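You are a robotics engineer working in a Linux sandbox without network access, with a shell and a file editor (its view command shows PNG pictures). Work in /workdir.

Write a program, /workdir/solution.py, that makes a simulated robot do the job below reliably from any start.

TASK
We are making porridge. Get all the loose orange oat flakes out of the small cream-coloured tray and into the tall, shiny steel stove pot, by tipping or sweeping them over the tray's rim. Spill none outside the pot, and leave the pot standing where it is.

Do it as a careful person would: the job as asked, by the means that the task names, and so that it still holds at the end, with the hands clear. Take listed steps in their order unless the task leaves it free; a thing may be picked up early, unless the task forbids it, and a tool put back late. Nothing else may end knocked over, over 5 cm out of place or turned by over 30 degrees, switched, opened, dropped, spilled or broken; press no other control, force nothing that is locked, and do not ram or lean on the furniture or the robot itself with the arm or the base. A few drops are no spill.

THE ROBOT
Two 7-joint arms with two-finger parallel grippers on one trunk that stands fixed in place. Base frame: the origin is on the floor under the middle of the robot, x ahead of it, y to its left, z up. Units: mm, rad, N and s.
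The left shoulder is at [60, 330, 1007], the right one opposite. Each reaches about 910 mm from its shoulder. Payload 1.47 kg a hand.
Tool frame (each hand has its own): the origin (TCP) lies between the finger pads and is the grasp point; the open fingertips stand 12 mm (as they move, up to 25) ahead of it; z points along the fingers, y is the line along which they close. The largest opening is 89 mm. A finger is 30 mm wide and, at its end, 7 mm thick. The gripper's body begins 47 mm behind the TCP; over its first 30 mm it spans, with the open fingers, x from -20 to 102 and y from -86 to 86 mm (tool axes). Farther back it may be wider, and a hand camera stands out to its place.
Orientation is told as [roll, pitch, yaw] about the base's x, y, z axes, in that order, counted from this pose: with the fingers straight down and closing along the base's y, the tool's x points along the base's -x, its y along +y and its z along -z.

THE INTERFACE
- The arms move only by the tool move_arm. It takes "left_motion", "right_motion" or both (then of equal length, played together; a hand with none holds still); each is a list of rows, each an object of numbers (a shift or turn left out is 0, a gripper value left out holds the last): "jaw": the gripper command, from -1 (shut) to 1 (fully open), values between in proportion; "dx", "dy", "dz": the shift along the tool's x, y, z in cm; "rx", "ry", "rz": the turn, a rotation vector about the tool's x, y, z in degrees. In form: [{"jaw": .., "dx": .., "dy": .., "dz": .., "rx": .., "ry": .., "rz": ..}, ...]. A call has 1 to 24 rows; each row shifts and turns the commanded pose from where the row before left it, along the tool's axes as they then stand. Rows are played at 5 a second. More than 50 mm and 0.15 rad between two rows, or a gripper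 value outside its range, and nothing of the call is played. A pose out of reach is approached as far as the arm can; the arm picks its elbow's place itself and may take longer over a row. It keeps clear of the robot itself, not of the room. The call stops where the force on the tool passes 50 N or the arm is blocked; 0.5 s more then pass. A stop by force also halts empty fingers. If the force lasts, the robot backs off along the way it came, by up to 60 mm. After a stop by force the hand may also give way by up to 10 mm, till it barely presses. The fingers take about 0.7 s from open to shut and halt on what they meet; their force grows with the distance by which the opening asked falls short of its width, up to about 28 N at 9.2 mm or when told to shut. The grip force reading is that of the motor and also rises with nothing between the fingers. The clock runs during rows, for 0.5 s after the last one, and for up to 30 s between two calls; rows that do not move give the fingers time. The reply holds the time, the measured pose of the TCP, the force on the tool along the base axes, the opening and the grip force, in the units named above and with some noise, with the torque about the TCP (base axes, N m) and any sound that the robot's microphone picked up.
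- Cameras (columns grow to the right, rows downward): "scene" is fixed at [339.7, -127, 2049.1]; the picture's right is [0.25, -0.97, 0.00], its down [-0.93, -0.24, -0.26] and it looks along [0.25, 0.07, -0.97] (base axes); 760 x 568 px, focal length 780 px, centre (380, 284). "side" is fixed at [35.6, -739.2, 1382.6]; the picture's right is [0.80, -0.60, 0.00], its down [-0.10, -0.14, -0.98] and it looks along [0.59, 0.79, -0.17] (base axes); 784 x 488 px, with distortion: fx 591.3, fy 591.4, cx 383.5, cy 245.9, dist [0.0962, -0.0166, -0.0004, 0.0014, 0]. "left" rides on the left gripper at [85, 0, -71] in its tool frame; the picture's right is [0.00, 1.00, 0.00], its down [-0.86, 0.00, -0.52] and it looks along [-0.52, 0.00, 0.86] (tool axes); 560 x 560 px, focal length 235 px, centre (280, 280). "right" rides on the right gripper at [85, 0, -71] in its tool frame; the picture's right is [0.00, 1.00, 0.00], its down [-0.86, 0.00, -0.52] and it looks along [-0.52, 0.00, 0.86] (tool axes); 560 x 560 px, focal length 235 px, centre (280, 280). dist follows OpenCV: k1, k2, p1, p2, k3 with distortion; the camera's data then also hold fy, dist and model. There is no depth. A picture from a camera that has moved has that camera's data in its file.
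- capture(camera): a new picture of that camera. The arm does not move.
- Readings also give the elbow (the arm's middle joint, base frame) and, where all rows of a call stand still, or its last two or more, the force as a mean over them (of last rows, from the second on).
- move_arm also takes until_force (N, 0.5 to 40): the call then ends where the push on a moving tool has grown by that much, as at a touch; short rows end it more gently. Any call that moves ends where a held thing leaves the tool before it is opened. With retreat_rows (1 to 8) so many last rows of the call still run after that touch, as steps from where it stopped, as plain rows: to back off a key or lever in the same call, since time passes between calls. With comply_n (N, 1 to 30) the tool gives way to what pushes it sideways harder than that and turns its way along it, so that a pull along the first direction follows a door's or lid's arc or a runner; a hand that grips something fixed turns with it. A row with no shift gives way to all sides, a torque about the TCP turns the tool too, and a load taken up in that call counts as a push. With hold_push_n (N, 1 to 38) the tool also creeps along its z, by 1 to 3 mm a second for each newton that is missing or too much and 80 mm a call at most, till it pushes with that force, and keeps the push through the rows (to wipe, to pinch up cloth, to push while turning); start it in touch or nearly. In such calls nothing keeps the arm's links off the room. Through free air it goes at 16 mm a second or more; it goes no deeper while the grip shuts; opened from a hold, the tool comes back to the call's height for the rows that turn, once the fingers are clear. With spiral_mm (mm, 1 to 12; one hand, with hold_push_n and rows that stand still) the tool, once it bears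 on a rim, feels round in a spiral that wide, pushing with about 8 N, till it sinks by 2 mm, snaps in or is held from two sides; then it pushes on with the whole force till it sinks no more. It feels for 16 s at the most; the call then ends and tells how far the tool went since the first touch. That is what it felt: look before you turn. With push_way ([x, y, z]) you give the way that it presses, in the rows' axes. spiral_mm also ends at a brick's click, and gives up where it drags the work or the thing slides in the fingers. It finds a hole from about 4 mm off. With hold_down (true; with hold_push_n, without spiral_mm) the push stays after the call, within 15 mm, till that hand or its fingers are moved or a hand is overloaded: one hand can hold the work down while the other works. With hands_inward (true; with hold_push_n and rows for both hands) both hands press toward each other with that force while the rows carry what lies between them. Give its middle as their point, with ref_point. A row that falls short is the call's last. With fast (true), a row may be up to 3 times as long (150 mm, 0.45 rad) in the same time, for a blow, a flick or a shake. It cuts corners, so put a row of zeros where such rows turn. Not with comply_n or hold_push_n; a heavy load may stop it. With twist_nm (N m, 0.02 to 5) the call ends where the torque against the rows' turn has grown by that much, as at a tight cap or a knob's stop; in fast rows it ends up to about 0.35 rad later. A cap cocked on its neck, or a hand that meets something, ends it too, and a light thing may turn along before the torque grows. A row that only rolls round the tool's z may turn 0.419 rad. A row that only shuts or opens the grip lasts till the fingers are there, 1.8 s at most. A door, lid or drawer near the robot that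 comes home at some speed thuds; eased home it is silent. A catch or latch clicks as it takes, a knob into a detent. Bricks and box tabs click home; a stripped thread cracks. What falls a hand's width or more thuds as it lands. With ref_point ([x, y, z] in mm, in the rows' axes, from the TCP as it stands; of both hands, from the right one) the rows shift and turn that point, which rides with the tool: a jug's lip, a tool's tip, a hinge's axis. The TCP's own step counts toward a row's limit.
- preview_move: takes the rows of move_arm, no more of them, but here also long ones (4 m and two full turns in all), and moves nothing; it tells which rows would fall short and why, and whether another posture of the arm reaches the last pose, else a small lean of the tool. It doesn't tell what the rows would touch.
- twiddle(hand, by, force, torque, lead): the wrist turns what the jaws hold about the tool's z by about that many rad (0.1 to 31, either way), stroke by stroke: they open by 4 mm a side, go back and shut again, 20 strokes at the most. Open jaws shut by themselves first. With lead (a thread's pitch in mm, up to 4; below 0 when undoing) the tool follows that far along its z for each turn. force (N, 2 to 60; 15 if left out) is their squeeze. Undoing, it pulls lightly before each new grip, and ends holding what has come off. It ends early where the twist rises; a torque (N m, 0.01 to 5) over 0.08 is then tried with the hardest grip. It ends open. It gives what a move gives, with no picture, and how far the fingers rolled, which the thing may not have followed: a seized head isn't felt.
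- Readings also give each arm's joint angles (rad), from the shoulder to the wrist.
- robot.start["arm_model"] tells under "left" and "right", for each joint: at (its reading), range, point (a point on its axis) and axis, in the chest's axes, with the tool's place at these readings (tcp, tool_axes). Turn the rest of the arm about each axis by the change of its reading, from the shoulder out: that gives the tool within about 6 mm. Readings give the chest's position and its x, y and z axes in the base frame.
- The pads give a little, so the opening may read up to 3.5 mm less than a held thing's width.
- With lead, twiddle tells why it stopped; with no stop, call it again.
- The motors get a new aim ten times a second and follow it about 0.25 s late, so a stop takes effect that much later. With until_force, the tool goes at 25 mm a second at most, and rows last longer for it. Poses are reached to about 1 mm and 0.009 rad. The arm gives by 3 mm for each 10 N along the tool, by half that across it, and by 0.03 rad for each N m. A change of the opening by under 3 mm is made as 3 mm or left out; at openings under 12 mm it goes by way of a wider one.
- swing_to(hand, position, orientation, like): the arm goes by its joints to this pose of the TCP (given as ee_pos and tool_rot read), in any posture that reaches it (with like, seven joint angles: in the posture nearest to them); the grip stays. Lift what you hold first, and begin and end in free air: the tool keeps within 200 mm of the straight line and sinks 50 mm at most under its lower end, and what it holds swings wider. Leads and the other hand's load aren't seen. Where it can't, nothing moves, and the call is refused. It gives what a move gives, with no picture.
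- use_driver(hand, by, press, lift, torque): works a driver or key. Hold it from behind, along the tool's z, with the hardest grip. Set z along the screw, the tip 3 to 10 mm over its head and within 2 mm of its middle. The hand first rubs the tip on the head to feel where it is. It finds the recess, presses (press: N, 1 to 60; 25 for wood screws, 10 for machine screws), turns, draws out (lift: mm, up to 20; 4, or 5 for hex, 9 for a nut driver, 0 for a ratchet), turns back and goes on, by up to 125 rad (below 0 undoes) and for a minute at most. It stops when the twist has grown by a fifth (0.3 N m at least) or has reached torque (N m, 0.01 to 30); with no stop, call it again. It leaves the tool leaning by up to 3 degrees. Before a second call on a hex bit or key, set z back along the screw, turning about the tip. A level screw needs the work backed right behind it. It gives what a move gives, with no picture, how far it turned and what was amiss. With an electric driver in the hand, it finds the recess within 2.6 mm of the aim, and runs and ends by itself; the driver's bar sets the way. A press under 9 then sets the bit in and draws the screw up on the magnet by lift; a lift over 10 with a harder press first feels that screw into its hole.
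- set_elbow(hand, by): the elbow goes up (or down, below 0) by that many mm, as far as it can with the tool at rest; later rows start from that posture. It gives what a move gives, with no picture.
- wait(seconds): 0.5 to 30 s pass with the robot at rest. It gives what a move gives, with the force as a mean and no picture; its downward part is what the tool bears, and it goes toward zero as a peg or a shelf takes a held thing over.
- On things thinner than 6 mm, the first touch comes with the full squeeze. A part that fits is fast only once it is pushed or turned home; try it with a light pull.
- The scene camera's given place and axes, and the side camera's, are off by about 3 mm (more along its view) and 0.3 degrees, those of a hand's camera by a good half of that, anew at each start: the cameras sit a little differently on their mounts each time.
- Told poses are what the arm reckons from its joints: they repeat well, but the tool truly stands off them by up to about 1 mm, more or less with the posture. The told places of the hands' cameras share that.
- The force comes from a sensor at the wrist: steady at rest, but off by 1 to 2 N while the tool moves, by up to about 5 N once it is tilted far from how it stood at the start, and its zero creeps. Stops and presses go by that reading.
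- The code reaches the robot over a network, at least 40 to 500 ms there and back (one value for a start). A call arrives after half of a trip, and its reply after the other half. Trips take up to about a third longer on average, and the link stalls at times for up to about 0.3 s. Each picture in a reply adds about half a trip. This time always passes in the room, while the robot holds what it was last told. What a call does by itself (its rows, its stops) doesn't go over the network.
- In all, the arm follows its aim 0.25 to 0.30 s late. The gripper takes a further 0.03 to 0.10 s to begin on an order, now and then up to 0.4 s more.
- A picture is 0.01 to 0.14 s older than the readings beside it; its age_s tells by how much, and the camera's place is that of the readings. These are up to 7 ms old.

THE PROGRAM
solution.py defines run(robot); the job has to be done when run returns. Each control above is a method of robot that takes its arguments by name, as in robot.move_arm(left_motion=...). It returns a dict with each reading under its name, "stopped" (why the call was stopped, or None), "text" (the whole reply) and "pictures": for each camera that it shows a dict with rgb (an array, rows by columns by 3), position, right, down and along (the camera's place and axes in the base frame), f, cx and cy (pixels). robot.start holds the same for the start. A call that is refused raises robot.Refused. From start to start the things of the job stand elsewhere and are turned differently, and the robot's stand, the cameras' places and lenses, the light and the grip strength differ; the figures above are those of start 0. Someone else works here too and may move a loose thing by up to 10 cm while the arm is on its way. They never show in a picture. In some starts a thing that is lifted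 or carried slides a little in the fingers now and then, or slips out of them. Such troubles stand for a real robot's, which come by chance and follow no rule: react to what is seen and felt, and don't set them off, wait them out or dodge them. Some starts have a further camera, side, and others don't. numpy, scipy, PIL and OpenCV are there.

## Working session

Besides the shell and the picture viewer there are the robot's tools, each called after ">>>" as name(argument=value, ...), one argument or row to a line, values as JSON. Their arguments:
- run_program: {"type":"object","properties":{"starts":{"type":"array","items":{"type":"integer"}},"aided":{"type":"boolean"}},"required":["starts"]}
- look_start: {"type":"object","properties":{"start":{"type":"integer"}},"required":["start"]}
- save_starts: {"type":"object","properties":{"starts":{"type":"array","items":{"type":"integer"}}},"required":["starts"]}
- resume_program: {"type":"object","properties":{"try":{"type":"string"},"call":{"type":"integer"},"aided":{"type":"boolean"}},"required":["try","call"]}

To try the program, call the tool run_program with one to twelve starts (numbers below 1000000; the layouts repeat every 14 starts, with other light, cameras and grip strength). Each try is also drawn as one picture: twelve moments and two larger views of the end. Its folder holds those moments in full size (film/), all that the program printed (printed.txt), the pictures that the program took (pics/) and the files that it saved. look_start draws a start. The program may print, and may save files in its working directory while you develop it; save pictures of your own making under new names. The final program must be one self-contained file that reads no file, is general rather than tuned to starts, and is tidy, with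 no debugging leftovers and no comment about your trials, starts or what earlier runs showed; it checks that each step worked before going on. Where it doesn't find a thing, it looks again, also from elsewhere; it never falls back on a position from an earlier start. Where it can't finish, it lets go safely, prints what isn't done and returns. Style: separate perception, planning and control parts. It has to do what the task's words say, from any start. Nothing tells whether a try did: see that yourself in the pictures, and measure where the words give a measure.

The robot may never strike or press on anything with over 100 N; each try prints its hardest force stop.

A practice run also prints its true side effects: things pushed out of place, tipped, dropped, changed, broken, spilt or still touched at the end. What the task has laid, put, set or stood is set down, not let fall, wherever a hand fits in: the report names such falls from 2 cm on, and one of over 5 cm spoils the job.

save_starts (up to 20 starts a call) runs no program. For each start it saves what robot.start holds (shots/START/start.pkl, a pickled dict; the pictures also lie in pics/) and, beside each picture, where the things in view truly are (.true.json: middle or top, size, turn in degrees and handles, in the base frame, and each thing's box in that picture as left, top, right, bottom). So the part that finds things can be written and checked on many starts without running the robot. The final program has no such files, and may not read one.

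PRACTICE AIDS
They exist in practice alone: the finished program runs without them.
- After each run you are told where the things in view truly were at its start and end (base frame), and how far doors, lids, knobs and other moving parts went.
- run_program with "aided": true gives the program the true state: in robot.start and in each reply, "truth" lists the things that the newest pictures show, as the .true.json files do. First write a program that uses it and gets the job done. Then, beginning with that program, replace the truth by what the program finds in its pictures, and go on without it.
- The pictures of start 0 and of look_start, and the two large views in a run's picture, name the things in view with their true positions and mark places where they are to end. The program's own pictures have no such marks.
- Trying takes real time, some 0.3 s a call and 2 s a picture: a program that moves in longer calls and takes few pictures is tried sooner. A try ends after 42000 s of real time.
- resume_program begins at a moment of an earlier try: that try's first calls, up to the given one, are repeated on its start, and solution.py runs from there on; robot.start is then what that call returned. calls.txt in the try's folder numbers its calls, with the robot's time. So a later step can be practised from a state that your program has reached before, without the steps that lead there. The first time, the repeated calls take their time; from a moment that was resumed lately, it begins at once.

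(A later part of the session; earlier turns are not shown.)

```bash
cd /workdir && sed -n 1,520p solution.py
```

```text
"""Tip the oat flakes from the cream tray into the steel pot.

One hand pinches a wall of the tray, carries it to the pot, rolls a corner of it
into the pot's mouth until it is empty, and sets it back where it stood. Where no hand
can pour with ease from where the tray stands, it is first moved to a better place.
Poses are 4x4 matrices in the base frame; lengths are in mm and angles in rad.
"""
from dataclasses import dataclass, replace
from itertools import product

import cv2
import numpy as np
from scipy import ndimage, optimize
from scipy.spatial.transform import Rotation

# ======================================================================================
# What is known of the things, and geometry
# ======================================================================================

HANDS = ("left", "right")
WORKTOP_Z = 904.0

# The tray's frame lies in the middle of its rim, x along its length and z upward.
TRAY_HALF = np.array([70.0, 50.0])
TRAY_HEIGHT = 35.0
TRAY_WALL = 3.5
TRAY_CORNER = 6.0

# The pot is told by the middle of its mouth.
POT_HEIGHT = 190.0
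POT_MOUTH = 49.0
POT_BELLY = 73.0
POT_HANDLE = 125.0
HANDLE_DROP = 14.0

# Boxes round what stands near the hob and hangs over it. Their x and y count from the
# middle of the hob's front edge and their z from the worktop.
FIXTURES = np.array([
    [(525, -2000, 0), (700, 2000, 1200)],      # back wall
    [(195, -320, 625), (600, 300, 1200)],      # cooker hood with its handle
    [(205, 285, 465), (600, 2000, 1200)],      # wall cupboards, left
    [(205, -2000, 465), (600, -310, 1200)],    # wall cupboards, right
    [(290, -420, 0), (480, -290, 370)],        # water tank
    [(230, -730, 0), (530, -400, 390)],        # coffee machine
    [(120, -660, 170), (240, -440, 340)],      # its spouts
    [(75, -730, 0), (270, -435, 50)],          # its drip tray
    [(262, 202, 0), (328, 270, 92)],           # jar
    [(330, 160, 0), (505, 290, 200)],          # jug
], float)

UP = np.array([0.0, 0.0, 1.0])
FINGERS_DOWN = np.diag([-1.0, 1.0, -1.0])


def pose(rotation=None, position=(0.0, 0.0, 0.0)):
    """The pose, or the stack of poses, with these rotations and positions."""
    rotation = np.eye(3) if rotation is None else np.asarray(rotation)
    position = np.asarray(position, float)
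    out = np.zeros(np.broadcast_shapes(rotation.shape[:-2], position.shape[:-1]) + (4, 4))
    out[..., :3, :3], out[..., :3, 3], out[..., 3, 3] = rotation, position, 1.0
    return out


def turn(axis, angle):
    """The rotation matrices about one unit axis by any array of angles."""
    x, y, z = axis
    cross = np.array([[0.0, -z, y], [z, 0.0, -x], [-y, x, 0.0]])
    angle = np.asarray(angle, float)[..., None, None]
    return np.eye(3) + np.sin(angle) * cross + (1.0 - np.cos(angle)) * (cross @ cross)


def carry(frame, points):
    """Points (n, 3) given in a frame, or in each of a stack of frames, as the parent has them."""
    return np.asarray(points) @ np.swapaxes(frame[..., :3, :3], -1, -2) + frame[..., None, :3, 3]


def shifted(frame, shift):
    return pose(frame[..., :3, :3], frame[..., :3, 3] + shift)


def rotvec(matrix):
    return Rotation.from_matrix(matrix).as_rotvec()


def gap(a, b):
    """The distance and the angle between two poses."""
    return np.linalg.norm(a[:3, 3] - b[:3, 3]), np.linalg.norm(rotvec(a[:3, :3].T @ b[:3, :3]))


def heading_of(frame):
    return np.arctan2(frame[..., 1, 0], frame[..., 0, 0])


def wrap(angle):
    return (angle + np.pi) % (2.0 * np.pi) - np.pi


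def box_corners(x, y, z):
    return np.array(list(product(x, y, z)), float)


def fixture_distance(hob, points):
    """How far each of these points lies outside the nearest fixture."""
    local = points[..., None, :] - hob
    outside = np.maximum(FIXTURES[:, 0] - local, local - FIXTURES[:, 1])
    inside = np.minimum(outside.max(-1), 0.0)
    return (np.linalg.norm(np.maximum(outside, 0.0), axis=-1) + inside).min(-1)


def tray_shift(a, b):
    """How far any corner of the tray lies from where it does in the other pose."""
    corners = box_corners(*np.outer(TRAY_HALF, (-1, 1)), (0.0,))
    return np.linalg.norm(carry(a, corners) - carry(b, corners), axis=1).max()


def tray_outline(inset=0.0, spacing=4.0, z=0.0):
    """Points round the tray, so far inside its outer face, and their outward normals."""
    points, normals = [], []
    straight = TRAY_HALF - TRAY_CORNER
    for quarter, signs in enumerate([(1, 1), (-1, 1), (-1, -1), (1, -1)]):
        centre = straight * signs
        for angle in (quarter + np.array([0.25, 0.5, 0.75])) * np.pi / 2.0:
            points.append(centre)
            normals.append([np.cos(angle), np.sin(angle)])
        normal = np.round([np.cos((quarter + 1) * np.pi / 2.0), np.sin((quarter + 1) * np.pi / 2.0)])
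        length = 2.0 * straight[quarter % 2]
        for along in np.linspace(0.0, length, int(length / spacing) + 1):
            points.append(centre + along * np.array([-normal[1], normal[0]]))
            normals.append(normal)
    normals = np.array(normals)
    points = np.array(points) + normals * (TRAY_CORNER - inset)
    return np.c_[points, np.full(len(points), z)], np.c_[normals, np.zeros(len(points))]


# ======================================================================================
# Perception
# ======================================================================================

# The part of the worktop that is searched: x and y of the cells of a view from above.
CELL = 2.0
GRID_X = np.arange(380.0, 1160.0, CELL)
GRID_Y = np.arange(-560.0, 520.0, CELL)
CELLS = np.stack(np.meshgrid(GRID_X, GRID_Y, indexing="ij"), -1)

# The hob's cooking rings, counted from the middle of its front edge.
RING_RADIUS = 86.0
RING_CENTRES = np.array([(130.0, 146.0), (130.0, -146.0), (380.0, 146.0), (380.0, -146.0)])


def hand_shapes(opening):
    """Convex parts of the hand that its own camera sees, in the tool's frame."""
    shapes = [box_corners((-25, 29), (-40, 40), (-62, -49))]
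    for side in (-1.0, 1.0):
        face = side * opening / 2.0
        shapes.append(box_corners((-18, 17), (face - 2.5 * side, face + 9.5 * side), (-30, 27)))
        shapes.append(box_corners((-18, 17), (face - 2.5 * side, face + 15.0 * side), (-36, 6)))
        shapes.append(np.vstack([box_corners((-10, 10), (face, face + 24.0 * side), (-45, -22)),
                                 box_corners((-10, 10), (face + 5.0 * side, face + 54.0 * side), (-62, -48))]))
    return shapes


def camera_frame(picture):
    axes = np.c_[picture["right"], picture["down"], picture["along"]]
    return pose(Rotation.from_matrix(axes).as_matrix(), picture["position"])


class View:
    """A picture with the geometry of its camera, and which of its pixels show the room."""

    def __init__(self, picture):
        self.frame = camera_frame(picture)
        self.focal = np.array([picture["f"], picture.get("fy", picture["f"])])
        self.centre = np.array([picture["cx"], picture["cy"]]) - 0.5
        self.distortion = picture.get("dist")
        self.colour = cv2.GaussianBlur(picture["rgb"].astype(np.float32), (0, 0), 0.7) + 15.0
        self.shade = np.log(self.colour).mean(2)
        self.free = np.zeros(self.shade.shape, np.float32)
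        self.free[3:-3, 3:-3] = 1.0
        self.tool = None

    def project(self, points):
        local = (points - self.frame[:3, 3]) @ self.frame[:3, :3]
        flat = np.clip(local[..., :2] / np.maximum(local[..., 2:], 1.0), -20.0, 20.0)
        if self.distortion is not None:
            square = np.minimum((flat ** 2).sum(-1, keepdims=True), 2.0)
            flat = flat * (1.0 + self.distortion[0] * square + self.distortion[1] * square ** 2)
        return flat * self.focal + self.centre

    def hide(self, points):
        """Leave out the pixels that a convex thing with these corners covers."""
        cv2.fillConvexPoly(self.free, cv2.convexHull(self.project(points).round().astype(np.int32)), 0.0)

    def hide_tray(self, tray):
        self.hide(carry(tray, box_corners(*np.outer(TRAY_HALF + 3.0, (-1, 1)), (-TRAY_HEIGHT, 2.0))))

    @staticmethod
    def sample(image, pixels):
        flat = pixels.reshape(-1, 2).astype(np.float32)
        padded = np.pad(flat, ((0, -len(flat) % 1024), (0, 0))).reshape(-1, 1024, 2)
        values = cv2.remap(image, padded, None, cv2.INTER_LINEAR)
        return values.reshape(-1, *image.shape[2:])[:len(flat)].reshape(pixels.shape[:-1] + image.shape[2:])

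    def sees(self, pixels):
        return self.sample(self.free, pixels) > 0.99

    def from_above(self, z):
        """The shade of the level plane at this height on the search grid, and where it is seen."""
        pixels = self.project(np.dstack([CELLS, np.full(CELLS.shape[:2], z)]))
        return self.sample(self.shade, pixels), self.sees(pixels)


def moved(image, cells):
    """The image read so many cells (down, right) further on."""
    shift = np.array([[1.0, 0.0, -cells[1]], [0.0, 1.0, -cells[0]]])
    return cv2.warpAffine(image, shift, image.shape[::-1])


def ring_votes(view, z, radius, width):
    """For each cell, how much of a thin bright ring round it is seen at this height, from 0 to 1."""
    shade, seen = view.from_above(z)
    seen = cv2.erode(seen.astype(np.float32), np.ones((5, 5)))
    votes = np.zeros_like(shade)
    angles = np.linspace(0.0, np.pi, 24, endpoint=False)
    for angle in angles:
        out = np.array([np.cos(angle), np.sin(angle)])
        along = np.array([-out[1], out[0]])
        line = sum(moved(shade, along * step) for step in (-1.5, 0.0, 1.5)) / 3.0
        inner, outer = line - moved(line, -out * width / CELL), line - moved(line, out * width / CELL)
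        ridge = np.maximum(np.minimum(inner, outer) + 0.15 * (inner + outer) - 0.015, 0.0)
        ridge = ridge / (ridge + 0.08) * seen
        votes += moved(ridge, out * radius / CELL) + moved(ridge, -out * radius / CELL)
    return votes / (2.0 * len(angles))


def peak(scores):
    """The x and y of the best cell, and its score."""
    best = np.unravel_index(np.argmax(scores), scores.shape)
    return CELLS[best], float(scores[best])


def cells_near(point, radius):
    return np.linalg.norm(CELLS - point[:2], axis=-1) < radius


def open_cells(hob):
    """The cells of the worktop round the hob where nothing else stands."""
    local = CELLS - hob[:2]
    free = (local[..., 0] > -36.0) & (np.abs(local[..., 1]) < 430.0)
    for low, high in FIXTURES[FIXTURES[:, 0, 2] <= 0.0, :, :2]:
        free &= ~((local > low - 20.0) & (local < high + 20.0)).all(-1)
    return free


def find_hob(views):
    """The middle of the hob's front edge, from its rings, or None."""
    votes = sum(ring_votes(view, WORKTOP_Z, RING_RADIUS, 5.0) for view in views)
    total = ndimage.maximum_filter(sum(moved(votes, centre / CELL) for centre in RING_CENTRES), 4)
    total = cv2.GaussianBlur(total, (0, 0), 1.5) - cv2.GaussianBlur(total, (0, 0), 15.0)
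    place, score = peak(total)
    runner_up = peak(np.where(cells_near(place, 40.0), 0.0, total))[1]
    return np.r_[place, WORKTOP_Z] if score > max(0.25, 1.2 * runner_up) else None


def pot_guesses(view, hob, allowed):
    """The likeliest places of the pot's mouth among the allowed cells."""
    votes = ring_votes(view, WORKTOP_Z + POT_HEIGHT, POT_MOUTH, 3.5)
    scores = np.where(allowed, votes - cv2.GaussianBlur(votes, (0, 0), 8.0), 0.0)
    eye = view.frame[:3, 3]
    shrink = 1.0 - POT_HEIGHT / (eye[2] - WORKTOP_Z)
    if abs(RING_RADIUS * shrink - POT_MOUTH) < 9.0:
        # From this height the hob's rings look as large as the pot's rim.
        for centre in hob[:2] + RING_CENTRES:
            scores[cells_near(eye[:2] + (centre - eye[:2]) * shrink, 16.0)] = 0.0
    for _ in range(3):
        place, score = peak(scores)
        if score > 0.07:
            yield np.r_[place, WORKTOP_Z + POT_HEIGHT]
        scores[cells_near(place, 12.0)] = 0.0


def standing_tray(x, y, heading):
    return pose(turn(UP, heading), np.stack(np.broadcast_arrays(x, y, WORKTOP_Z + TRAY_HEIGHT), -1))


def tray_guess(view, allowed):
    """The pose of the tray where it stands on the worktop, to a cell's width, or None."""
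    shade, seen = view.from_above(WORKTOP_Z + TRAY_HEIGHT)
    seen = cv2.erode(seen.astype(np.float32), np.ones((5, 5)))
    headings = np.radians(np.arange(0.0, 180.0, 3.0))
    half = TRAY_HALF - TRAY_WALL / 2.0
    sides = []
    for heading in headings:
        out = np.array([np.cos(heading), np.sin(heading)])
        ridge = 2.0 * shade - moved(shade, out * 4.0 / CELL) - moved(shade, -out * 4.0 / CELL)
        ridge = np.clip(ridge, -0.3, 0.6) * seen
        along = np.array([-out[1], out[0]]) / CELL
        stretch = sum(moved(ridge, along * step) for step in (-8.0, -4.0, 0.0, 4.0, 8.0)) / 5.0
        sides.append([np.sqrt(np.maximum(sum(moved(stretch, along * step) for step in steps) / len(steps), 0.0))
                      for steps in ((-30.0, -10.0, 10.0, 30.0), (-50.0, -30.0, -10.0, 10.0, 30.0, 50.0))])
    best = (0.0, None)
    for k, heading in enumerate(headings):
        length = np.array([np.cos(heading), np.sin(heading)]) / CELL
        width = np.array([-length[1], length[0]])
        ends, flanks = sides[k][0], sides[(k + len(headings) // 2) % len(headings)][1]
        four = [moved(ends, side * half[0] * length) for side in (-1, 1)]
        four += [moved(flanks, side * half[1] * width) for side in (-1, 1)]
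        place, score = peak(np.where(allowed, (sum(four) - np.maximum.reduce(four)) / 3.0, 0.0))
        if score > best[0]:
            best = (score, standing_tray(*place, heading))
    return best[1] if best[0] > 0.3 else None


def nudged(frame, change):
    """The frame, or a stack of them, shifted and turned by (shift, rotation vector) in its own axes."""
    change = np.asarray(change, float)
    return frame @ pose(Rotation.from_rotvec(change[..., 3:]).as_matrix(), change[..., :3])


def tray_silhouette(view, tray):
    """The edge of the tray as this camera sees it: points in the tray's frame and outward normals."""
    points, normals = tray_outline()
    eye = carry(np.linalg.inv(tray), [view.frame[:3, 3]])[0]
    points[((eye - points) * normals).sum(1) > 0.0, 2] = -TRAY_HEIGHT
    return points, normals


def across(view, points, normals):
    """The pixels of these points and the unit steps in the picture that cross their outline outward."""
    pixels = view.project(points)
    tangent = view.project(points + np.cross(*normals)) - pixels
    step = tangent[..., ::-1] * (1.0, -1.0)
    step *= np.sign(((view.project(points + normals[1]) - pixels) * step).sum(-1, keepdims=True))
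    return pixels, step / np.maximum(np.linalg.norm(step, axis=-1, keepdims=True), 1e-9)


def tray_colour(view, tray):
    """The colour of the tray's walls in this picture."""
    pixels = view.project(carry(tray, tray_outline(TRAY_WALL, z=-8.0)[0]))
    colours = view.sample(view.colour, pixels)[view.sees(pixels)]
    if len(colours) < 4:
        return np.full(3, 128.0)
    return np.median(colours[colours[:, 1] >= np.median(colours[:, 1])], axis=0)


def edge_strength(view, pixels, steps, reach, cream):
    """How sharply the colour changes across these pixels, where it leads away from the tray's."""
    cream = cream.astype(np.float32)
    inner, outer = (view.sample(view.colour, pixels + side * reach * steps) / cream for side in (-1, 1))
    leaving = np.linalg.norm(outer - 1.0, axis=-1) - np.linalg.norm(inner - 1.0, axis=-1)
    return np.linalg.norm(outer - inner, axis=-1) * np.clip(1.0 + 8.0 * leaving, 0.0, 1.0)


def best_offsets(response):
    """Where each row of a response peaks, counted from its middle, and how high."""
    middle = response.shape[1] // 2
    rows = np.arange(len(response))
    at = np.argmax(response[:, 1:-1] * (1.0 - 0.25 * np.linspace(-1.0, 1.0, 2 * middle - 1) ** 2), 1) + 1
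    before, top, after = response[rows, at - 1], response[rows, at], response[rows, at + 1]
    fine = np.clip(0.5 * (after - before) / np.maximum(2.0 * top - before - after, 1e-6), -0.5, 0.5)
    return at - middle + fine, np.where((top >= before) & (top >= after), top, 0.0)


def search_tray(view, guess, pivot, changes, spread):
    """Of these shifts and turns in the pivot's axes, the one that lays the tray's outline best on the edges."""
    points, normals = (part[::2] for part in tray_silhouette(view, guess))
    _, steps = across(view, carry(guess, points), (guess[:3, 2], normals @ guess[:3, :3].T))
    pixels = view.project(carry(nudged(pivot, changes) @ np.linalg.inv(pivot) @ guess, points))
    seen = view.sees(pixels)
    strength = edge_strength(view, pixels, steps, 2.0, tray_colour(view, guess))
    scores = (strength / (strength + 0.3) * seen).sum(1) / (seen.sum(1) + 8.0)
    return changes[np.argmax(scores - 0.01 * ((changes / spread) ** 2).sum(1))]


def fit_tray(view, guess, pivot, spread, change=(0.0,) * 6):
    """Fit the tray's outline, from the guess so changed; spread is how far it may shift and turn in the pivot's axes.

    Gives the pose and the share of the outline in view that lies on an edge.
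    """
    about = np.linalg.inv(pivot) @ guess
    points, normals = tray_silhouette(view, nudged(pivot, change) @ about)
    cream = tray_colour(view, nudged(pivot, change) @ about)
    for reach in (9, 5, 3):
        tray = nudged(pivot, change) @ about
        pixels, steps = across(view, carry(tray, points), (tray[:3, 2], normals @ tray[:3, :3].T))
        line = pixels[:, None] + np.arange(-reach, reach + 1.0)[:, None] * steps[:, None]
        offsets, strength = best_offsets(edge_strength(view, line, steps[:, None], 1.0, cream))
        seen = view.sees(line).all(1)
        if seen.sum() < 25:
            return guess, 0.0
        weight = seen * np.clip(strength / 0.25, 0.0, 1.0)

        def misses(trial):
            return ((view.project(carry(nudged(pivot, trial) @ about, points)) - pixels) * steps).sum(1) - offsets

        change = optimize.least_squares(lambda trial: np.r_[soften(misses(trial)) * weight, trial / spread],
                                        change, x_scale=spread).x
    return nudged(pivot, change) @ about, ((np.abs(misses(change)) < 1.2) & (strength > 0.06))[seen].mean()


def soften(misses):
    """Residuals in pixels, bent so that the far ones count for little."""
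    return np.sign(misses) * np.sqrt(np.log1p((misses / 0.7) ** 2))


def locate_standing_tray(view, guess):
    """The standing tray's pose near a guess that may be two centimetres off, or None."""
    shifts, turns = np.arange(-21.0, 21.1, 1.5), np.radians(np.arange(-6.0, 6.1, 1.5))
    changes = np.array([(x, y, 0.0, 0.0, 0.0, angle) for x, y, angle in product(shifts, shifts, turns)])
    rough = nudged(guess, search_tray(view, guess, guess, changes, np.array([8.0, 8.0, 1.0, 1.0, 1.0, 0.2])))
    tray, support = fit_tray(view, rough, rough, np.array([5.0, 5.0, 3.0, 0.003, 0.003, 0.05]))
    ray = tray[:3, 3] - view.frame[:3, 3]
    place = tray[:3, 3] + ray * (guess[2, 3] - tray[2, 3]) / ray[2]
    return standing_tray(*place[:2], heading_of(tray)) if support > 0.72 else None


def find_tray(view, allowed):
    """The pose of the tray where it stands among the allowed cells, or None."""
    guess = tray_guess(view, allowed)
    return None if guess is None else locate_standing_tray(view, guess)


def locate_held_tray(view, in_hand):
    """The held tray's pose in the tool's frame, near a guess that is a few mm off, or None."""
    tray, support = fit_tray(view, view.tool @ in_hand, view.tool, np.array([2.0, 1.0, 2.0, 0.01, 0.02, 0.01]))
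    return np.linalg.inv(view.tool) @ tray if support > 0.6 else None


def outline_on_edges(view, tray, points, normals):
    """For each point of the outline: its pixel and outward step, whether it is seen, and whether it is on an edge."""
    pixels, steps = across(view, carry(tray, points), (tray[:3, 2], normals @ tray[:3, :3].T))
    line = pixels[:, None] + np.arange(-4.0, 5.0)[:, None] * steps[:, None]
    inner, outer = (view.sample(view.colour, line + side * steps[:, None]) + 1.0 for side in (-1.0, 1.0))
    offsets, strength = best_offsets(np.linalg.norm(np.log(outer / inner), axis=-1))
    return pixels, steps, view.sees(line).all(1), (np.abs(offsets) < 1.5) & (strength > 0.06)


def slide_evidence(view, before, after):
    """Where two poses of the tray look different, by what share more of the later outline lies on edges."""
    points, normals = tray_silhouette(view, before)
    old, steps, seen_old, on_old = outline_on_edges(view, before, points, normals)
    new, _, seen_new, on_new = outline_on_edges(view, after, points, normals)
    telling = seen_old & seen_new & (np.abs(((new - old) * steps).sum(1)) > 2.0)
    return (on_new[telling].sum() - on_old[telling].sum()) / (telling.sum() + 15.0)


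def follow_slide(view, in_hand):
    """The held tray's pose in the tool's frame: as before, unless it has plainly slid between the pads."""
    before = view.tool @ in_hand
    spread = np.array([5.0, 0.05, 5.0, 3e-4, 0.06, 3e-4])
    shifts, turns = np.arange(-16.0, 16.1, 2.0), np.radians(np.arange(-15.0, 15.1, 1.0))
    slides = np.array([(x, 0.0, z, 0.0, angle, 0.0) for x, z, angle in product(shifts, shifts, turns)])
    starts = (np.zeros(6), search_tray(view, before, view.tool, slides, spread))
    fits = [fit_tray(view, before, view.tool, spread, start)[0] for start in starts]
    evidence, after = max(((slide_evidence(view, before, fit), fit) for fit in fits), key=lambda pair: pair[0])
    return np.linalg.inv(view.tool) @ after if evidence > 0.25 else in_hand


def find_flakes(view, tray):
    """Where flakes lie on the tray's floor, in its frame: a point for each square mm of them."""
    inner = TRAY_HALF - TRAY_WALL - 1.0
    x, y = np.meshgrid(np.arange(-inner[0], inner[0]), np.arange(-inner[1], inner[1]))
    opening = np.dstack([x, y, 0.0 * x])
    pixels = view.project(carry(tray, opening))
    tint = np.log(np.maximum(view.sample(view.colour, pixels), 1.0) / tray_colour(view, tray))
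    orange = ndimage.binary_opening((tint[..., 0] - tint[..., 2] > 0.4) & view.sees(pixels), np.ones((3, 3)))
    eye = carry(np.linalg.inv(tray), [view.frame[:3, 3]])[0]
    return (eye + (opening[orange] - eye) * (1.0 + (TRAY_HEIGHT - 7.0) / eye[2]))[:, :2]


def find_strays(view, hob, pot, tray):
    """The places (n, 3) of the worktop that flakes lie on. The view loses the pixels of the tray and the pot."""
    view.hide_tray(tray)
    circle = np.array([(np.cos(a), np.sin(a), 0.0) for a in np.linspace(0.0, 2.0 * np.pi, 24)])
    view.hide(np.vstack([pot + circle * (POT_MOUTH + 12.0), pot + circle * (POT_BELLY + 8.0) - UP * POT_HEIGHT]))
    cells = np.dstack([CELLS, np.full(CELLS.shape[:2], WORKTOP_Z)])
    pixels = view.project(cells + UP * 2.0)
    colour = np.log(view.sample(view.colour, pixels) + 1.0)
    red, blue = (colour[..., k] - ndimage.median_filter(colour[..., k], 15) for k in (0, 2))
    orange = (red > 0.3) & (red - blue > 0.4) & view.sees(pixels) & open_cells(hob)
    labels, count = ndimage.label(ndimage.binary_opening(orange, np.ones((2, 2))))
    patches = [cells[labels == label] for label in range(1, count + 1)]
    places = np.reshape([patch.mean(0) for patch in patches if len(patch) > 6], (-1, 3))
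    sight_lines = np.linspace(places, view.frame[:3, 3], 100)
    return places[fixture_distance(hob, sight_lines).min(0) > 15.0]


def trace_rim(view, guess):
    """Fit the pot's rim near a guess that is a few mm off; gives the mouth's middle and how many points agree."""
    angles = np.linspace(0.0, 2.0 * np.pi, 120, endpoint=False)
    normals = np.c_[np.cos(angles), np.sin(angles), 0.0 * angles]
    pot, radius, eye = np.array(guess, float), POT_MOUTH, view.frame[:3, 3]
    for reach in (9, 5, 3):
        pixels, steps = across(view, pot + radius * normals, (UP, normals))
        line = pixels[:, None] + np.arange(-reach, reach + 1.0)[:, None] * steps[:, None]
        top, inner, outer = (view.sample(view.shade, line + side * steps[:, None]) for side in (0.0, -3.0, 3.0))
        offsets, strength = best_offsets(np.minimum(top - inner, top - outer) + 0.1 * (2.0 * top - inner - outer))
        seen = view.sees(line).all(1)
        found = seen & (strength > 0.08)
        if found.sum() < 30:
            return pot, 0
        flat = (pixels + offsets[:, None] * steps - view.centre)[found] / view.focal
        rays = np.c_[flat, np.ones(len(flat))] @ view.frame[:3, :3].T
        points = eye[:2] + rays[:, :2] * (pot[2] - eye[2]) / rays[:, 2:]
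        fit = optimize.least_squares(
            lambda p: np.r_[soften(np.linalg.norm(points - p[:2], axis=1) - p[2]), p[2] - POT_MOUTH],
            np.r_[pot[:2], radius]).x
        pot[:2], radius = fit[:2], fit[2]
    agreeing = np.sum(np.abs(np.linalg.norm(points - pot[:2], axis=1) - radius) < 1.0)
    plausible = agreeing >= max(32, 0.5 * seen.sum()) and abs(radius - POT_MOUTH) < 3.0
    return pot, agreeing if plausible else 0


def find_pot(view, hob, allowed):
    """The middle of the pot's mouth among the allowed cells, or None."""
    fits = [trace_rim(view, guess) for guess in pot_guesses(view, hob, allowed)]
    pot, agreeing = max(fits, key=lambda fit: fit[1], default=(None, 0))
    return pot if agreeing else None


def follow_pot(view, hob, expected):
```

>>> run_program(
  starts=[389,390,391,392,393,394,395,396,397,398,399,400],
)

```text
start 389: the program ran to its end; ended at 262 s after 107 calls; force stops 0; side effects: none; picture: runs/028_start389/film.png
truly, at the start (base frame, mm): nut tray middle [733.0, 130.0, 921.0], turned 72.0 degrees; steel stove pot middle [702.0, -89.0, 999.0], turned -162.0 degrees
truly, at the end (base frame, mm): nut tray middle [736.0, 142.0, 921.0], turned 71.0 degrees; steel stove pot middle [702.0, -89.0, 999.0], turned -162.0 degrees
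truly, parts that move: hob front left dial turns from -165 (shut) to 0 (open) degrees: 0 at the start, 0 to 0 on the way, 0 at the end; hob back left dial turns from -165 (shut) to 0 (open) degrees: 0 at the start, 0 to 0 on the way, 0 at the end; hob back right dial turns from -165 (shut) to 0 (open) degrees: 0 at the start, 0 to 0 on the way, 0 at the end; hob front right dial turns from -165 (shut) to 0 (open) degrees: 0 at the start, 0 to 0 on the way, 0 at the end; cooker hood pull-out screen slides from 0 (shut) to 160 (open) mm: 0 at the start, 0 to 0 on the way, 0 at the end
Looking again: the tray is not where it was.
Done: the flakes are in the pot and the tray is back in its place.

start 390: the program ran to its end; ended at 124 s after 49 calls; force stops 0; side effects: none; picture: runs/028_start390/film.png
truly, at the start (base frame, mm): nut tray middle [634.0, 149.0, 921.0], turned 18.0 degrees; steel stove pot middle [697.0, -184.0, 999.0], turned 114.0 degrees
truly, at the end (base frame, mm): nut tray middle [635.0, 149.0, 921.0], turned 18.0 degrees; steel stove pot middle [697.0, -184.0, 999.0], turned 114.0 degrees; capsule coffee machine capsule lid middle [735.0, -590.0, 1184.0], turned to -0.0 degrees (shut 0.0, open 75.0)
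truly, parts that move: hob front left dial turns from -165 (shut) to 0 (open) degrees: 0 at the start, 0 to 0 on the way, 0 at the end; hob back left dial turns from -165 (shut) to 0 (open) degrees: 0 at the start, 0 to 0 on the way, 0 at the end; hob back right dial turns from -165 (shut) to 0 (open) degrees: 0 at the start, 0 to 0 on the way, 0 at the end; hob front right dial turns from -165 (shut) to 0 (open) degrees: 0 at the start, 0 to 0 on the way, 0 at the end; cooker hood pull-out screen slides from 0 (shut) to 160 (open) mm: 0 at the start, 0 to 0 on the way, 0 at the end; capsule coffee machine capsule lid turns from 0 (shut) to 75 (open) degrees: -0 at the start, -0 to -0 on the way, -0 at the end
Done: the flakes are in the pot and the tray is back in its place.

start 391: the program ran to its end; ended at 127 s after 49 calls; force stops 0; side effects: none; picture: runs/028_start391/film.png
truly, at the start (base frame, mm): nut tray middle [629.0, 149.0, 921.0], turned -108.0 degrees; steel stove pot middle [753.0, -109.0, 999.0], turned -3.0 degrees
truly, at the end (base frame, mm): nut tray middle [629.0, 149.0, 921.0], turned -108.0 degrees; steel stove pot middle [753.0, -109.0, 999.0], turned -3.0 degrees
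truly, parts that move: hob front left dial turns from -165 (shut) to 0 (open) degrees: 0 at the start, 0 to 0 on the way, 0 at the end; hob back left dial turns from -165 (shut) to 0 (open) degrees: 0 at the start, 0 to 0 on the way, 0 at the end; hob back right dial turns from -165 (shut) to 0 (open) degrees: 0 at the start, 0 to 0 on the way, 0 at the end; hob front right dial turns from -165 (shut) to 0 (open) degrees: 0 at the start, 0 to 0 on the way, 0 at the end; cooker hood pull-out screen slides from 0 (shut) to 160 (open) mm: 0 at the start, 0 to 0 on the way, 0 at the end; capsule coffee machine capsule lid turns from 0 (shut) to 75 (open) degrees: -0 at the start, -0 to -0 on the way, -0 at the end; capsule coffee machine espresso key slides from 0 (shut) to 2 (open) mm: -0 at the start, -0 to -0 on the way, -0 at the end
Done: the flakes are in the pot and the tray is back in its place.

start 392: the program ran to its end; ended at 126 s after 50 calls; force stops 0; side effects: none; picture: runs/028_start392/film.png
truly, at the start (base frame, mm): nut tray middle [669.0, 135.0, 921.0], turned 80.0 degrees; steel stove pot middle [678.0, -226.0, 999.0], turned 0.0 degrees
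truly, at the end (base frame, mm): nut tray middle [670.0, 135.0, 921.0], turned 80.0 degrees; steel stove pot middle [678.0, -226.0, 999.0], turned 0.0 degrees; capsule coffee machine capsule lid middle [735.0, -540.0, 1184.0], turned to -0.0 degrees (shut 0.0, open 75.0)
truly, parts that move: hob front left dial turns from -165 (shut) to 0 (open) degrees: 0 at the start, 0 to 0 on the way, 0 at the end; hob back left dial turns from -165 (shut) to 0 (open) degrees: 0 at the start, 0 to 0 on the way, 0 at the end; hob back right dial turns from -165 (shut) to 0 (open) degrees: 0 at the start, 0 to 0 on the way, 0 at the end; hob front right dial turns from -165 (shut) to 0 (open) degrees: 0 at the start, 0 to 0 on the way, 0 at the end; cooker hood pull-out screen slides from 0 (shut) to 160 (open) mm: 0 at the start, 0 to 0 on the way, 0 at the end; capsule coffee machine capsule lid turns from 0 (shut) to 75 (open) degrees: -0 at the start, -0 to -0 on the way, -0 at the end; capsule coffee machine espresso key slides from 0 (shut) to 2 (open) mm: -0 at the start, -0 to -0 on the way, -0 at the end; capsule coffee machine lungo key slides from 0 (shut) to 2 (open) mm: -0 at the start, -0 to -0 on the way, -0 at the end
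Done: the flakes are in the pot and the tray is back in its place.

start 393: the program ran to its end; ended at 132 s after 50 calls; force stops 0; side effects: none; picture: runs/028_start393/film.png
truly, at the start (base frame, mm): nut tray middle [634.0, 158.0, 921.0], turned 177.0 degrees; steel stove pot middle [651.0, -119.0, 999.0], turned 164.0 degrees
truly, at the end (base frame, mm): nut tray middle [638.0, 156.0, 921.0], turned 177.0 degrees; steel stove pot middle [651.0, -119.0, 999.0], turned 164.0 degrees; capsule coffee machine capsule lid middle [735.0, -540.0, 1184.0], turned to -0.0 degrees (shut 0.0, open 75.0)
truly, parts that move: hob front left dial turns from -165 (shut) to 0 (open) degrees: 0 at the start, 0 to 0 on the way, 0 at the end; hob back left dial turns from -165 (shut) to 0 (open) degrees: 0 at the start, 0 to 0 on the way, 0 at the end; hob back right dial turns from -165 (shut) to 0 (open) degrees: 0 at the start, 0 to 0 on the way, 0 at the end; hob front right dial turns from -165 (shut) to 0 (open) degrees: 0 at the start, 0 to 0 on the way, 0 at the end; cooker hood pull-out screen slides from 0 (shut) to 160 (open) mm: 0 at the start, 0 to 0 on the way, 0 at the end; capsule coffee machine capsule lid turns from 0 (shut) to 75 (open) degrees: -0 at the start, -0 to -0 on the way, -0 at the end; capsule coffee machine espresso key slides from 0 (shut) to 2 (open) mm: -0 at the start, -0 to -0 on the way, -0 at the end
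Done: the flakes are in the pot and the tray is back in its place.

start 394: the program ran to its end; ended at 122 s after 50 calls; force stops 0; side effects: none; picture: runs/028_start394/film.png
truly, at the start (base frame, mm): nut tray middle [700.0, 103.0, 921.0], turned -15.0 degrees; steel stove pot middle [752.0, -232.0, 999.0], turned -152.0 degrees
truly, at the end (base frame, mm): nut tray middle [703.0, 104.0, 921.0], turned -15.0 degrees; steel stove pot middle [752.0, -232.0, 999.0], turned -152.0 degrees
truly, parts that move: hob front left dial turns from -165 (shut) to 0 (open) degrees: 0 at the start, 0 to 0 on the way, 0 at the end; hob back left dial turns from -165 (shut) to 0 (open) degrees: 0 at the start, 0 to 0 on the way, 0 at the end; hob back right dial turns from -165 (shut) to 0 (open) degrees: 0 at the start, 0 to 0 on the way, 0 at the end; hob front right dial turns from -165 (shut) to 0 (open) degrees: 0 at the start, 0 to 0 on the way, 0 at the end; capsule coffee machine capsule lid turns from 0 (shut) to 75 (open) degrees: -0 at the start, -0 to -0 on the way, -0 at the end; cooker hood pull-out screen slides from 0 (shut) to 160 (open) mm: 0 at the start, 0 to 0 on the way, 0 at the end; capsule coffee machine espresso key slides from 0 (shut) to 2 (open) mm: -0 at the start, -0 to -0 on the way, -0 at the end
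Done: the flakes are in the pot and the tray is back in its place.

start 395: the program ran to its end; ended at 119 s after 49 calls; force stops 0; side effects: none; picture: runs/028_start395/film.png
truly, at the start (base frame, mm): nut tray middle [645.0, 152.0, 921.0], turned 8.0 degrees; steel stove pot middle [745.0, -156.0, 999.0], turned -85.0 degrees
truly, at the end (base frame, mm): nut tray middle [644.0, 152.0, 921.0], turned 8.0 degrees; steel stove pot middle [745.0, -156.0, 999.0], turned -85.0 degrees; capsule coffee machine capsule lid middle [735.0, -590.0, 1184.0], turned to -0.0 degrees (shut 0.0, open 75.0)
truly, parts that move: hob front left dial turns from -165 (shut) to 0 (open) degrees: 0 at the start, 0 to 0 on the way, 0 at the end; hob back left dial turns from -165 (shut) to 0 (open) degrees: 0 at the start, 0 to 0 on the way, 0 at the end; hob back right dial turns from -165 (shut) to 0 (open) degrees: 0 at the start, 0 to 0 on the way, 0 at the end; hob front right dial turns from -165 (shut) to 0 (open) degrees: 0 at the start, 0 to 0 on the way, 0 at the end; cooker hood pull-out screen slides from 0 (shut) to 160 (open) mm: 0 at the start, 0 to 0 on the way, 0 at the end; capsule coffee machine capsule lid turns from 0 (shut) to 75 (open) degrees: -0 at the start, -0 to -0 on the way, -0 at the end
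Done: the flakes are in the pot and the tray is back in its place.

start 396: the program ran to its end; ended at 214 s after 94 calls; force stops 0; side effects: none; picture: runs/028_start396/film.png
truly, at the start (base frame, mm): nut tray middle [643.0, 226.0, 921.0], turned -51.0 degrees; steel stove pot middle [740.0, -125.0, 999.0], turned -83.0 degrees
truly, at the end (base frame, mm): nut tray middle [643.0, 227.0, 921.0], turned -51.0 degrees; steel stove pot middle [740.0, -125.0, 999.0], turned -83.0 degrees
truly, parts that move: hob front left dial turns from -165 (shut) to 0 (open) degrees: 0 at the start, 0 to 0 on the way, 0 at the end; hob back left dial turns from -165 (shut) to 0 (open) degrees: 0 at the start, 0 to 0 on the way, 0 at the end; hob back right dial turns from -165 (shut) to 0 (open) degrees: 0 at the start, 0 to 0 on the way, 0 at the end; hob front right dial turns from -165 (shut) to 0 (open) degrees: 0 at the start, 0 to 0 on the way, 0 at the end; capsule coffee machine capsule lid turns from 0 (shut) to 75 (open) degrees: -0 at the start, -0 to -0 on the way, -0 at the end; cooker hood pull-out screen slides from 0 (shut) to 160 (open) mm: 0 at the start, 0 to 0 on the way, 0 at the end; capsule coffee machine espresso key slides from 0 (shut) to 2 (open) mm: -0 at the start, -0 to -0 on the way, -0 at the end
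Done: the flakes are in the pot and the tray is back in its place.

start 397: the program ran to its end; ended at 125 s after 50 calls; force stops 0; side effects: none; picture: runs/028_start397/film.png
truly, at the start (base frame, mm): nut tray middle [752.0, -3.0, 921.0], turned 52.0 degrees; steel stove pot middle [780.0, -282.0, 999.0], turned 3.0 degrees
truly, at the end (base frame, mm): nut tray middle [753.0, -4.0, 921.0], turned 52.0 degrees; steel stove pot middle [780.0, -282.0, 999.0], turned 3.0 degrees
truly, parts that move: hob front left dial turns from -165 (shut) to 0 (open) degrees: 0 at the start, 0 to 0 on the way, 0 at the end; hob back left dial turns from -165 (shut) to 0 (open) degrees: 0 at the start, 0 to 0 on the way, 0 at the end; hob back right dial turns from -165 (shut) to 0 (open) degrees: 0 at the start, 0 to 0 on the way, 0 at the end; hob front right dial turns from -165 (shut) to 0 (open) degrees: 0 at the start, 0 to 0 on the way, 0 at the end; capsule coffee machine capsule lid turns from 0 (shut) to 75 (open) degrees: -0 at the start, -0 to -0 on the way, -0 at the end; cooker hood pull-out screen slides from 0 (shut) to 160 (open) mm: 0 at the start, 0 to 0 on the way, 0 at the end; capsule coffee machine espresso key slides from 0 (shut) to 2 (open) mm: -0 at the start, -0 to -0 on the way, -0 at the end
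Done: the flakes are in the pot and the tray is back in its place.

start 398: the program ran to its end; ended at 119 s after 49 calls; force stops 0; side effects: none; picture: runs/028_start398/film.png
truly, at the start (base frame, mm): nut tray middle [678.0, 111.0, 921.0], turned -111.0 degrees; steel stove pot middle [642.0, -202.0, 999.0], turned -81.0 degrees
truly, at the end (base frame, mm): nut tray middle [680.0, 112.0, 921.0], turned -111.0 degrees; steel stove pot middle [642.0, -202.0, 999.0], turned -81.0 degrees; capsule coffee machine capsule lid middle [735.0, -590.0, 1184.0], turned to -0.0 degrees (shut 0.0, open 75.0)
truly, parts that move: hob front left dial turns from -165 (shut) to 0 (open) degrees: 0 at the start, 0 to 0 on the way, 0 at the end; hob back left dial turns from -165 (shut) to 0 (open) degrees: 0 at the start, 0 to 0 on the way, 0 at the end; hob back right dial turns from -165 (shut) to 0 (open) degrees: 0 at the start, 0 to 0 on the way, 0 at the end; hob front right dial turns from -165 (shut) to 0 (open) degrees: 0 at the start, 0 to 0 on the way, 0 at the end; cooker hood pull-out screen slides from 0 (shut) to 160 (open) mm: 0 at the start, 0 to 0 on the way, 0 at the end; capsule coffee machine capsule lid turns from 0 (shut) to 75 (open) degrees: -0 at the start, -0 to -0 on the way, -0 at the end; capsule coffee machine espresso key slides from 0 (shut) to 2 (open) mm: -0 at the start, -0 to -0 on the way, -0 at the end
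Done: the flakes are in the pot and the tray is back in its place.

start 399: the program ran to its end; ended at 121 s after 48 calls; force stops 0; side effects: none; picture: runs/028_start399/film.png
truly, at the start (base frame, mm): nut tray middle [699.0, 110.0, 921.0], turned 87.0 degrees; steel stove pot middle [690.0, -85.0, 999.0], turned 5.0 degrees
truly, at the end (base frame, mm): nut tray middle [697.0, 110.0, 921.0], turned 87.0 degrees; steel stove pot middle [690.0, -85.0, 999.0], turned 5.0 degrees
truly, parts that move: hob front left dial turns from -165 (shut) to 0 (open) degrees: 0 at the start, 0 to 0 on the way, 0 at the end; hob back left dial turns from -165 (shut) to 0 (open) degrees: 0 at the start, 0 to 0 on the way, 0 at the end; hob back right dial turns from -165 (shut) to 0 (open) degrees: 0 at the start, 0 to 0 on the way, 0 at the end; hob front right dial turns from -165 (shut) to 0 (open) degrees: 0 at the start, 0 to 0 on the way, 0 at the end; cooker hood pull-out screen slides from 0 (shut) to 160 (open) mm: 0 at the start, 0 to 0 on the way, 0 at the end; capsule coffee machine capsule lid turns from 0 (shut) to 75 (open) degrees: -0 at the start, -0 to -0 on the way, -0 at the end
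Done: the flakes are in the pot and the tray is back in its place.

start 400: the program ran to its end; ended at 230 s after 92 calls; force stops 0; side effects: none; picture: runs/028_start400/film.png
truly, at the start (base frame, mm): nut tray middle [644.0, 166.0, 921.0], turned -65.0 degrees; steel stove pot middle [718.0, -88.0, 999.0], turned -133.0 degrees
truly, at the end (base frame, mm): nut tray middle [643.0, 168.0, 921.0], turned -65.0 degrees; steel stove pot middle [718.0, -88.0, 999.0], turned -133.0 degrees; capsule coffee machine capsule lid middle [735.0, -490.0, 1184.0], turned to -0.0 degrees (shut 0.0, open 75.0)
truly, parts that move: capsule coffee machine capsule lid turns from 0 (shut) to 75 (open) degrees: -0 at the start, -0 to -0 on the way, -0 at the end; hob front left dial turns from -165 (shut) to 0 (open) degrees: 0 at the start, 0 to 0 on the way, 0 at the end; hob back left dial turns from -165 (shut) to 0 (open) degrees: 0 at the start, 0 to 0 on the way, 0 at the end; hob back right dial turns from -165 (shut) to 0 (open) degrees: 0 at the start, 0 to 0 on the way, 0 at the end; hob front right dial turns from -165 (shut) to 0 (open) degrees: 0 at the start, 0 to 0 on the way, 0 at the end; cooker hood pull-out screen slides from 0 (shut) to 160 (open) mm: 0 at the start, 0 to 0 on the way, 0 at the end; capsule coffee machine espresso key slides from 0 (shut) to 2 (open) mm: -0 at the start, -0 to -0 on the way, -0 at the end
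Done: the flakes are in the pot and the tray is back in its place.
```

```bash
cd /workdir && cat spill.py && python3 spill.py 028 && ls runs/028_start389 runs/028_start389/film
```

```text
# spill.py NNN : own check for stray flakes in the pictures taken after the pour; end views side by side in v.png
from held import *
ims=[]
def cells(*a):
    find_strays(*a);return sum(DEBUG['patches'])
for d in sorted(glob.glob(f'runs/{sys.argv[1]}_start*'),key=lambda d:int(d.split('start')[1])):
    s=int(d.split('start')[1]);hob=np.r_[OFF[s%14],904.]
    f=sorted(glob.glob(d+'/pics/*scene.png'))[-1]
    p=json.load(open(f[:-3]+'json' if os.path.exists(f[:-3]+'json') else d+'/pics/000_scene.json'));p['rgb']=np.array(Image.open(f).convert('RGB'))
    v=View(p);tray=find_tray(v,open_cells(hob));pot=find_pot(v,hob,open_cells(hob))
    if tray is None or pot is None: print(s,'tray/pot not found');continue
    left=len(find_flakes(v,tray));out=[cells(v,hob,pot,tray)]
    hs=[g for g in sorted(glob.glob(d+'/pics/*.png')) if ('left' in g or 'right' in g) and '/000' not in g]
    k=int(np.argmin([json.load(open(g[:-3]+'json'))['along'][2]*-1 for g in hs]))
    after=[g for g in hs[k+1:] if json.load(open(g[:-3]+'json'))['along'][2]<-0.3]
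    for g in after: out.append(cells(View(pic(g)),hob,pot,tray))
    print(s,'in tray',left,'stray cells per view',out)
    a=cv2.resize(cv2.imread(f),(535,400),interpolation=cv2.INTER_AREA);b=cv2.resize(cv2.imread(after[0]),(400,400),interpolation=cv2.INTER_AREA)
    im=np.ascontiguousarray((255*(np.hstack([a,b])/255)**.75).astype(np.uint8));cv2.putText(im,str(s),(5,22),0,.8,(0,255,0),2);ims.append(im)
while len(ims)%2: ims.append(0*ims[0])
for n,j in enumerate(range(0,len(ims),6)):
    cv2.imwrite(f'v{n or ""}.png',np.vstack([np.hstack(ims[i:i+2]) for i in range(j,min(j+6,len(ims)),2)]))
389 in tray 0 stray cells per view [0, 0, 0, 0, 0, 0, 0, 0, 0, 0, 0, 0, 0]
390 in tray 0 stray cells per view [0, 0, 0, 0]
391 in tray 0 stray cells per view [0, 0, 0, 0]
392 in tray 0 stray cells per view [0, 0, 0, 0]
393 in tray 0 stray cells per view [0, 0, 0, 0]
394 in tray 0 stray cells per view [0, 0, 0, 0]
395 in tray 0 stray cells per view [0, 0, 0, 0]
396 in tray 0 stray cells per view [0, 0, 0, 0, 0, 0, 0, 0, 0, 0, 0]
397 in tray 0 stray cells per view [0, 0, 0, 0]
398 in tray 0 stray cells per view [0, 0, 0, 0]
399 in tray 0 stray cells per view [0, 0, 0, 0]
400 in tray 0 stray cells per view [0, 0, 7, 0, 0, 0, 0, 0, 0, 0, 0]
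runs/028_start389:
calls.txt
film
film.png
pics
printed.txt
solution.py

runs/028_start389/film:
00_0s.png
01_18s.png
02_43s.png
03_57s.png
04_69s.png
05_92s.png
06_122s.png
07_154s.png
08_181s.png
09_199s.png
10_244s.png
11_262s.png
```

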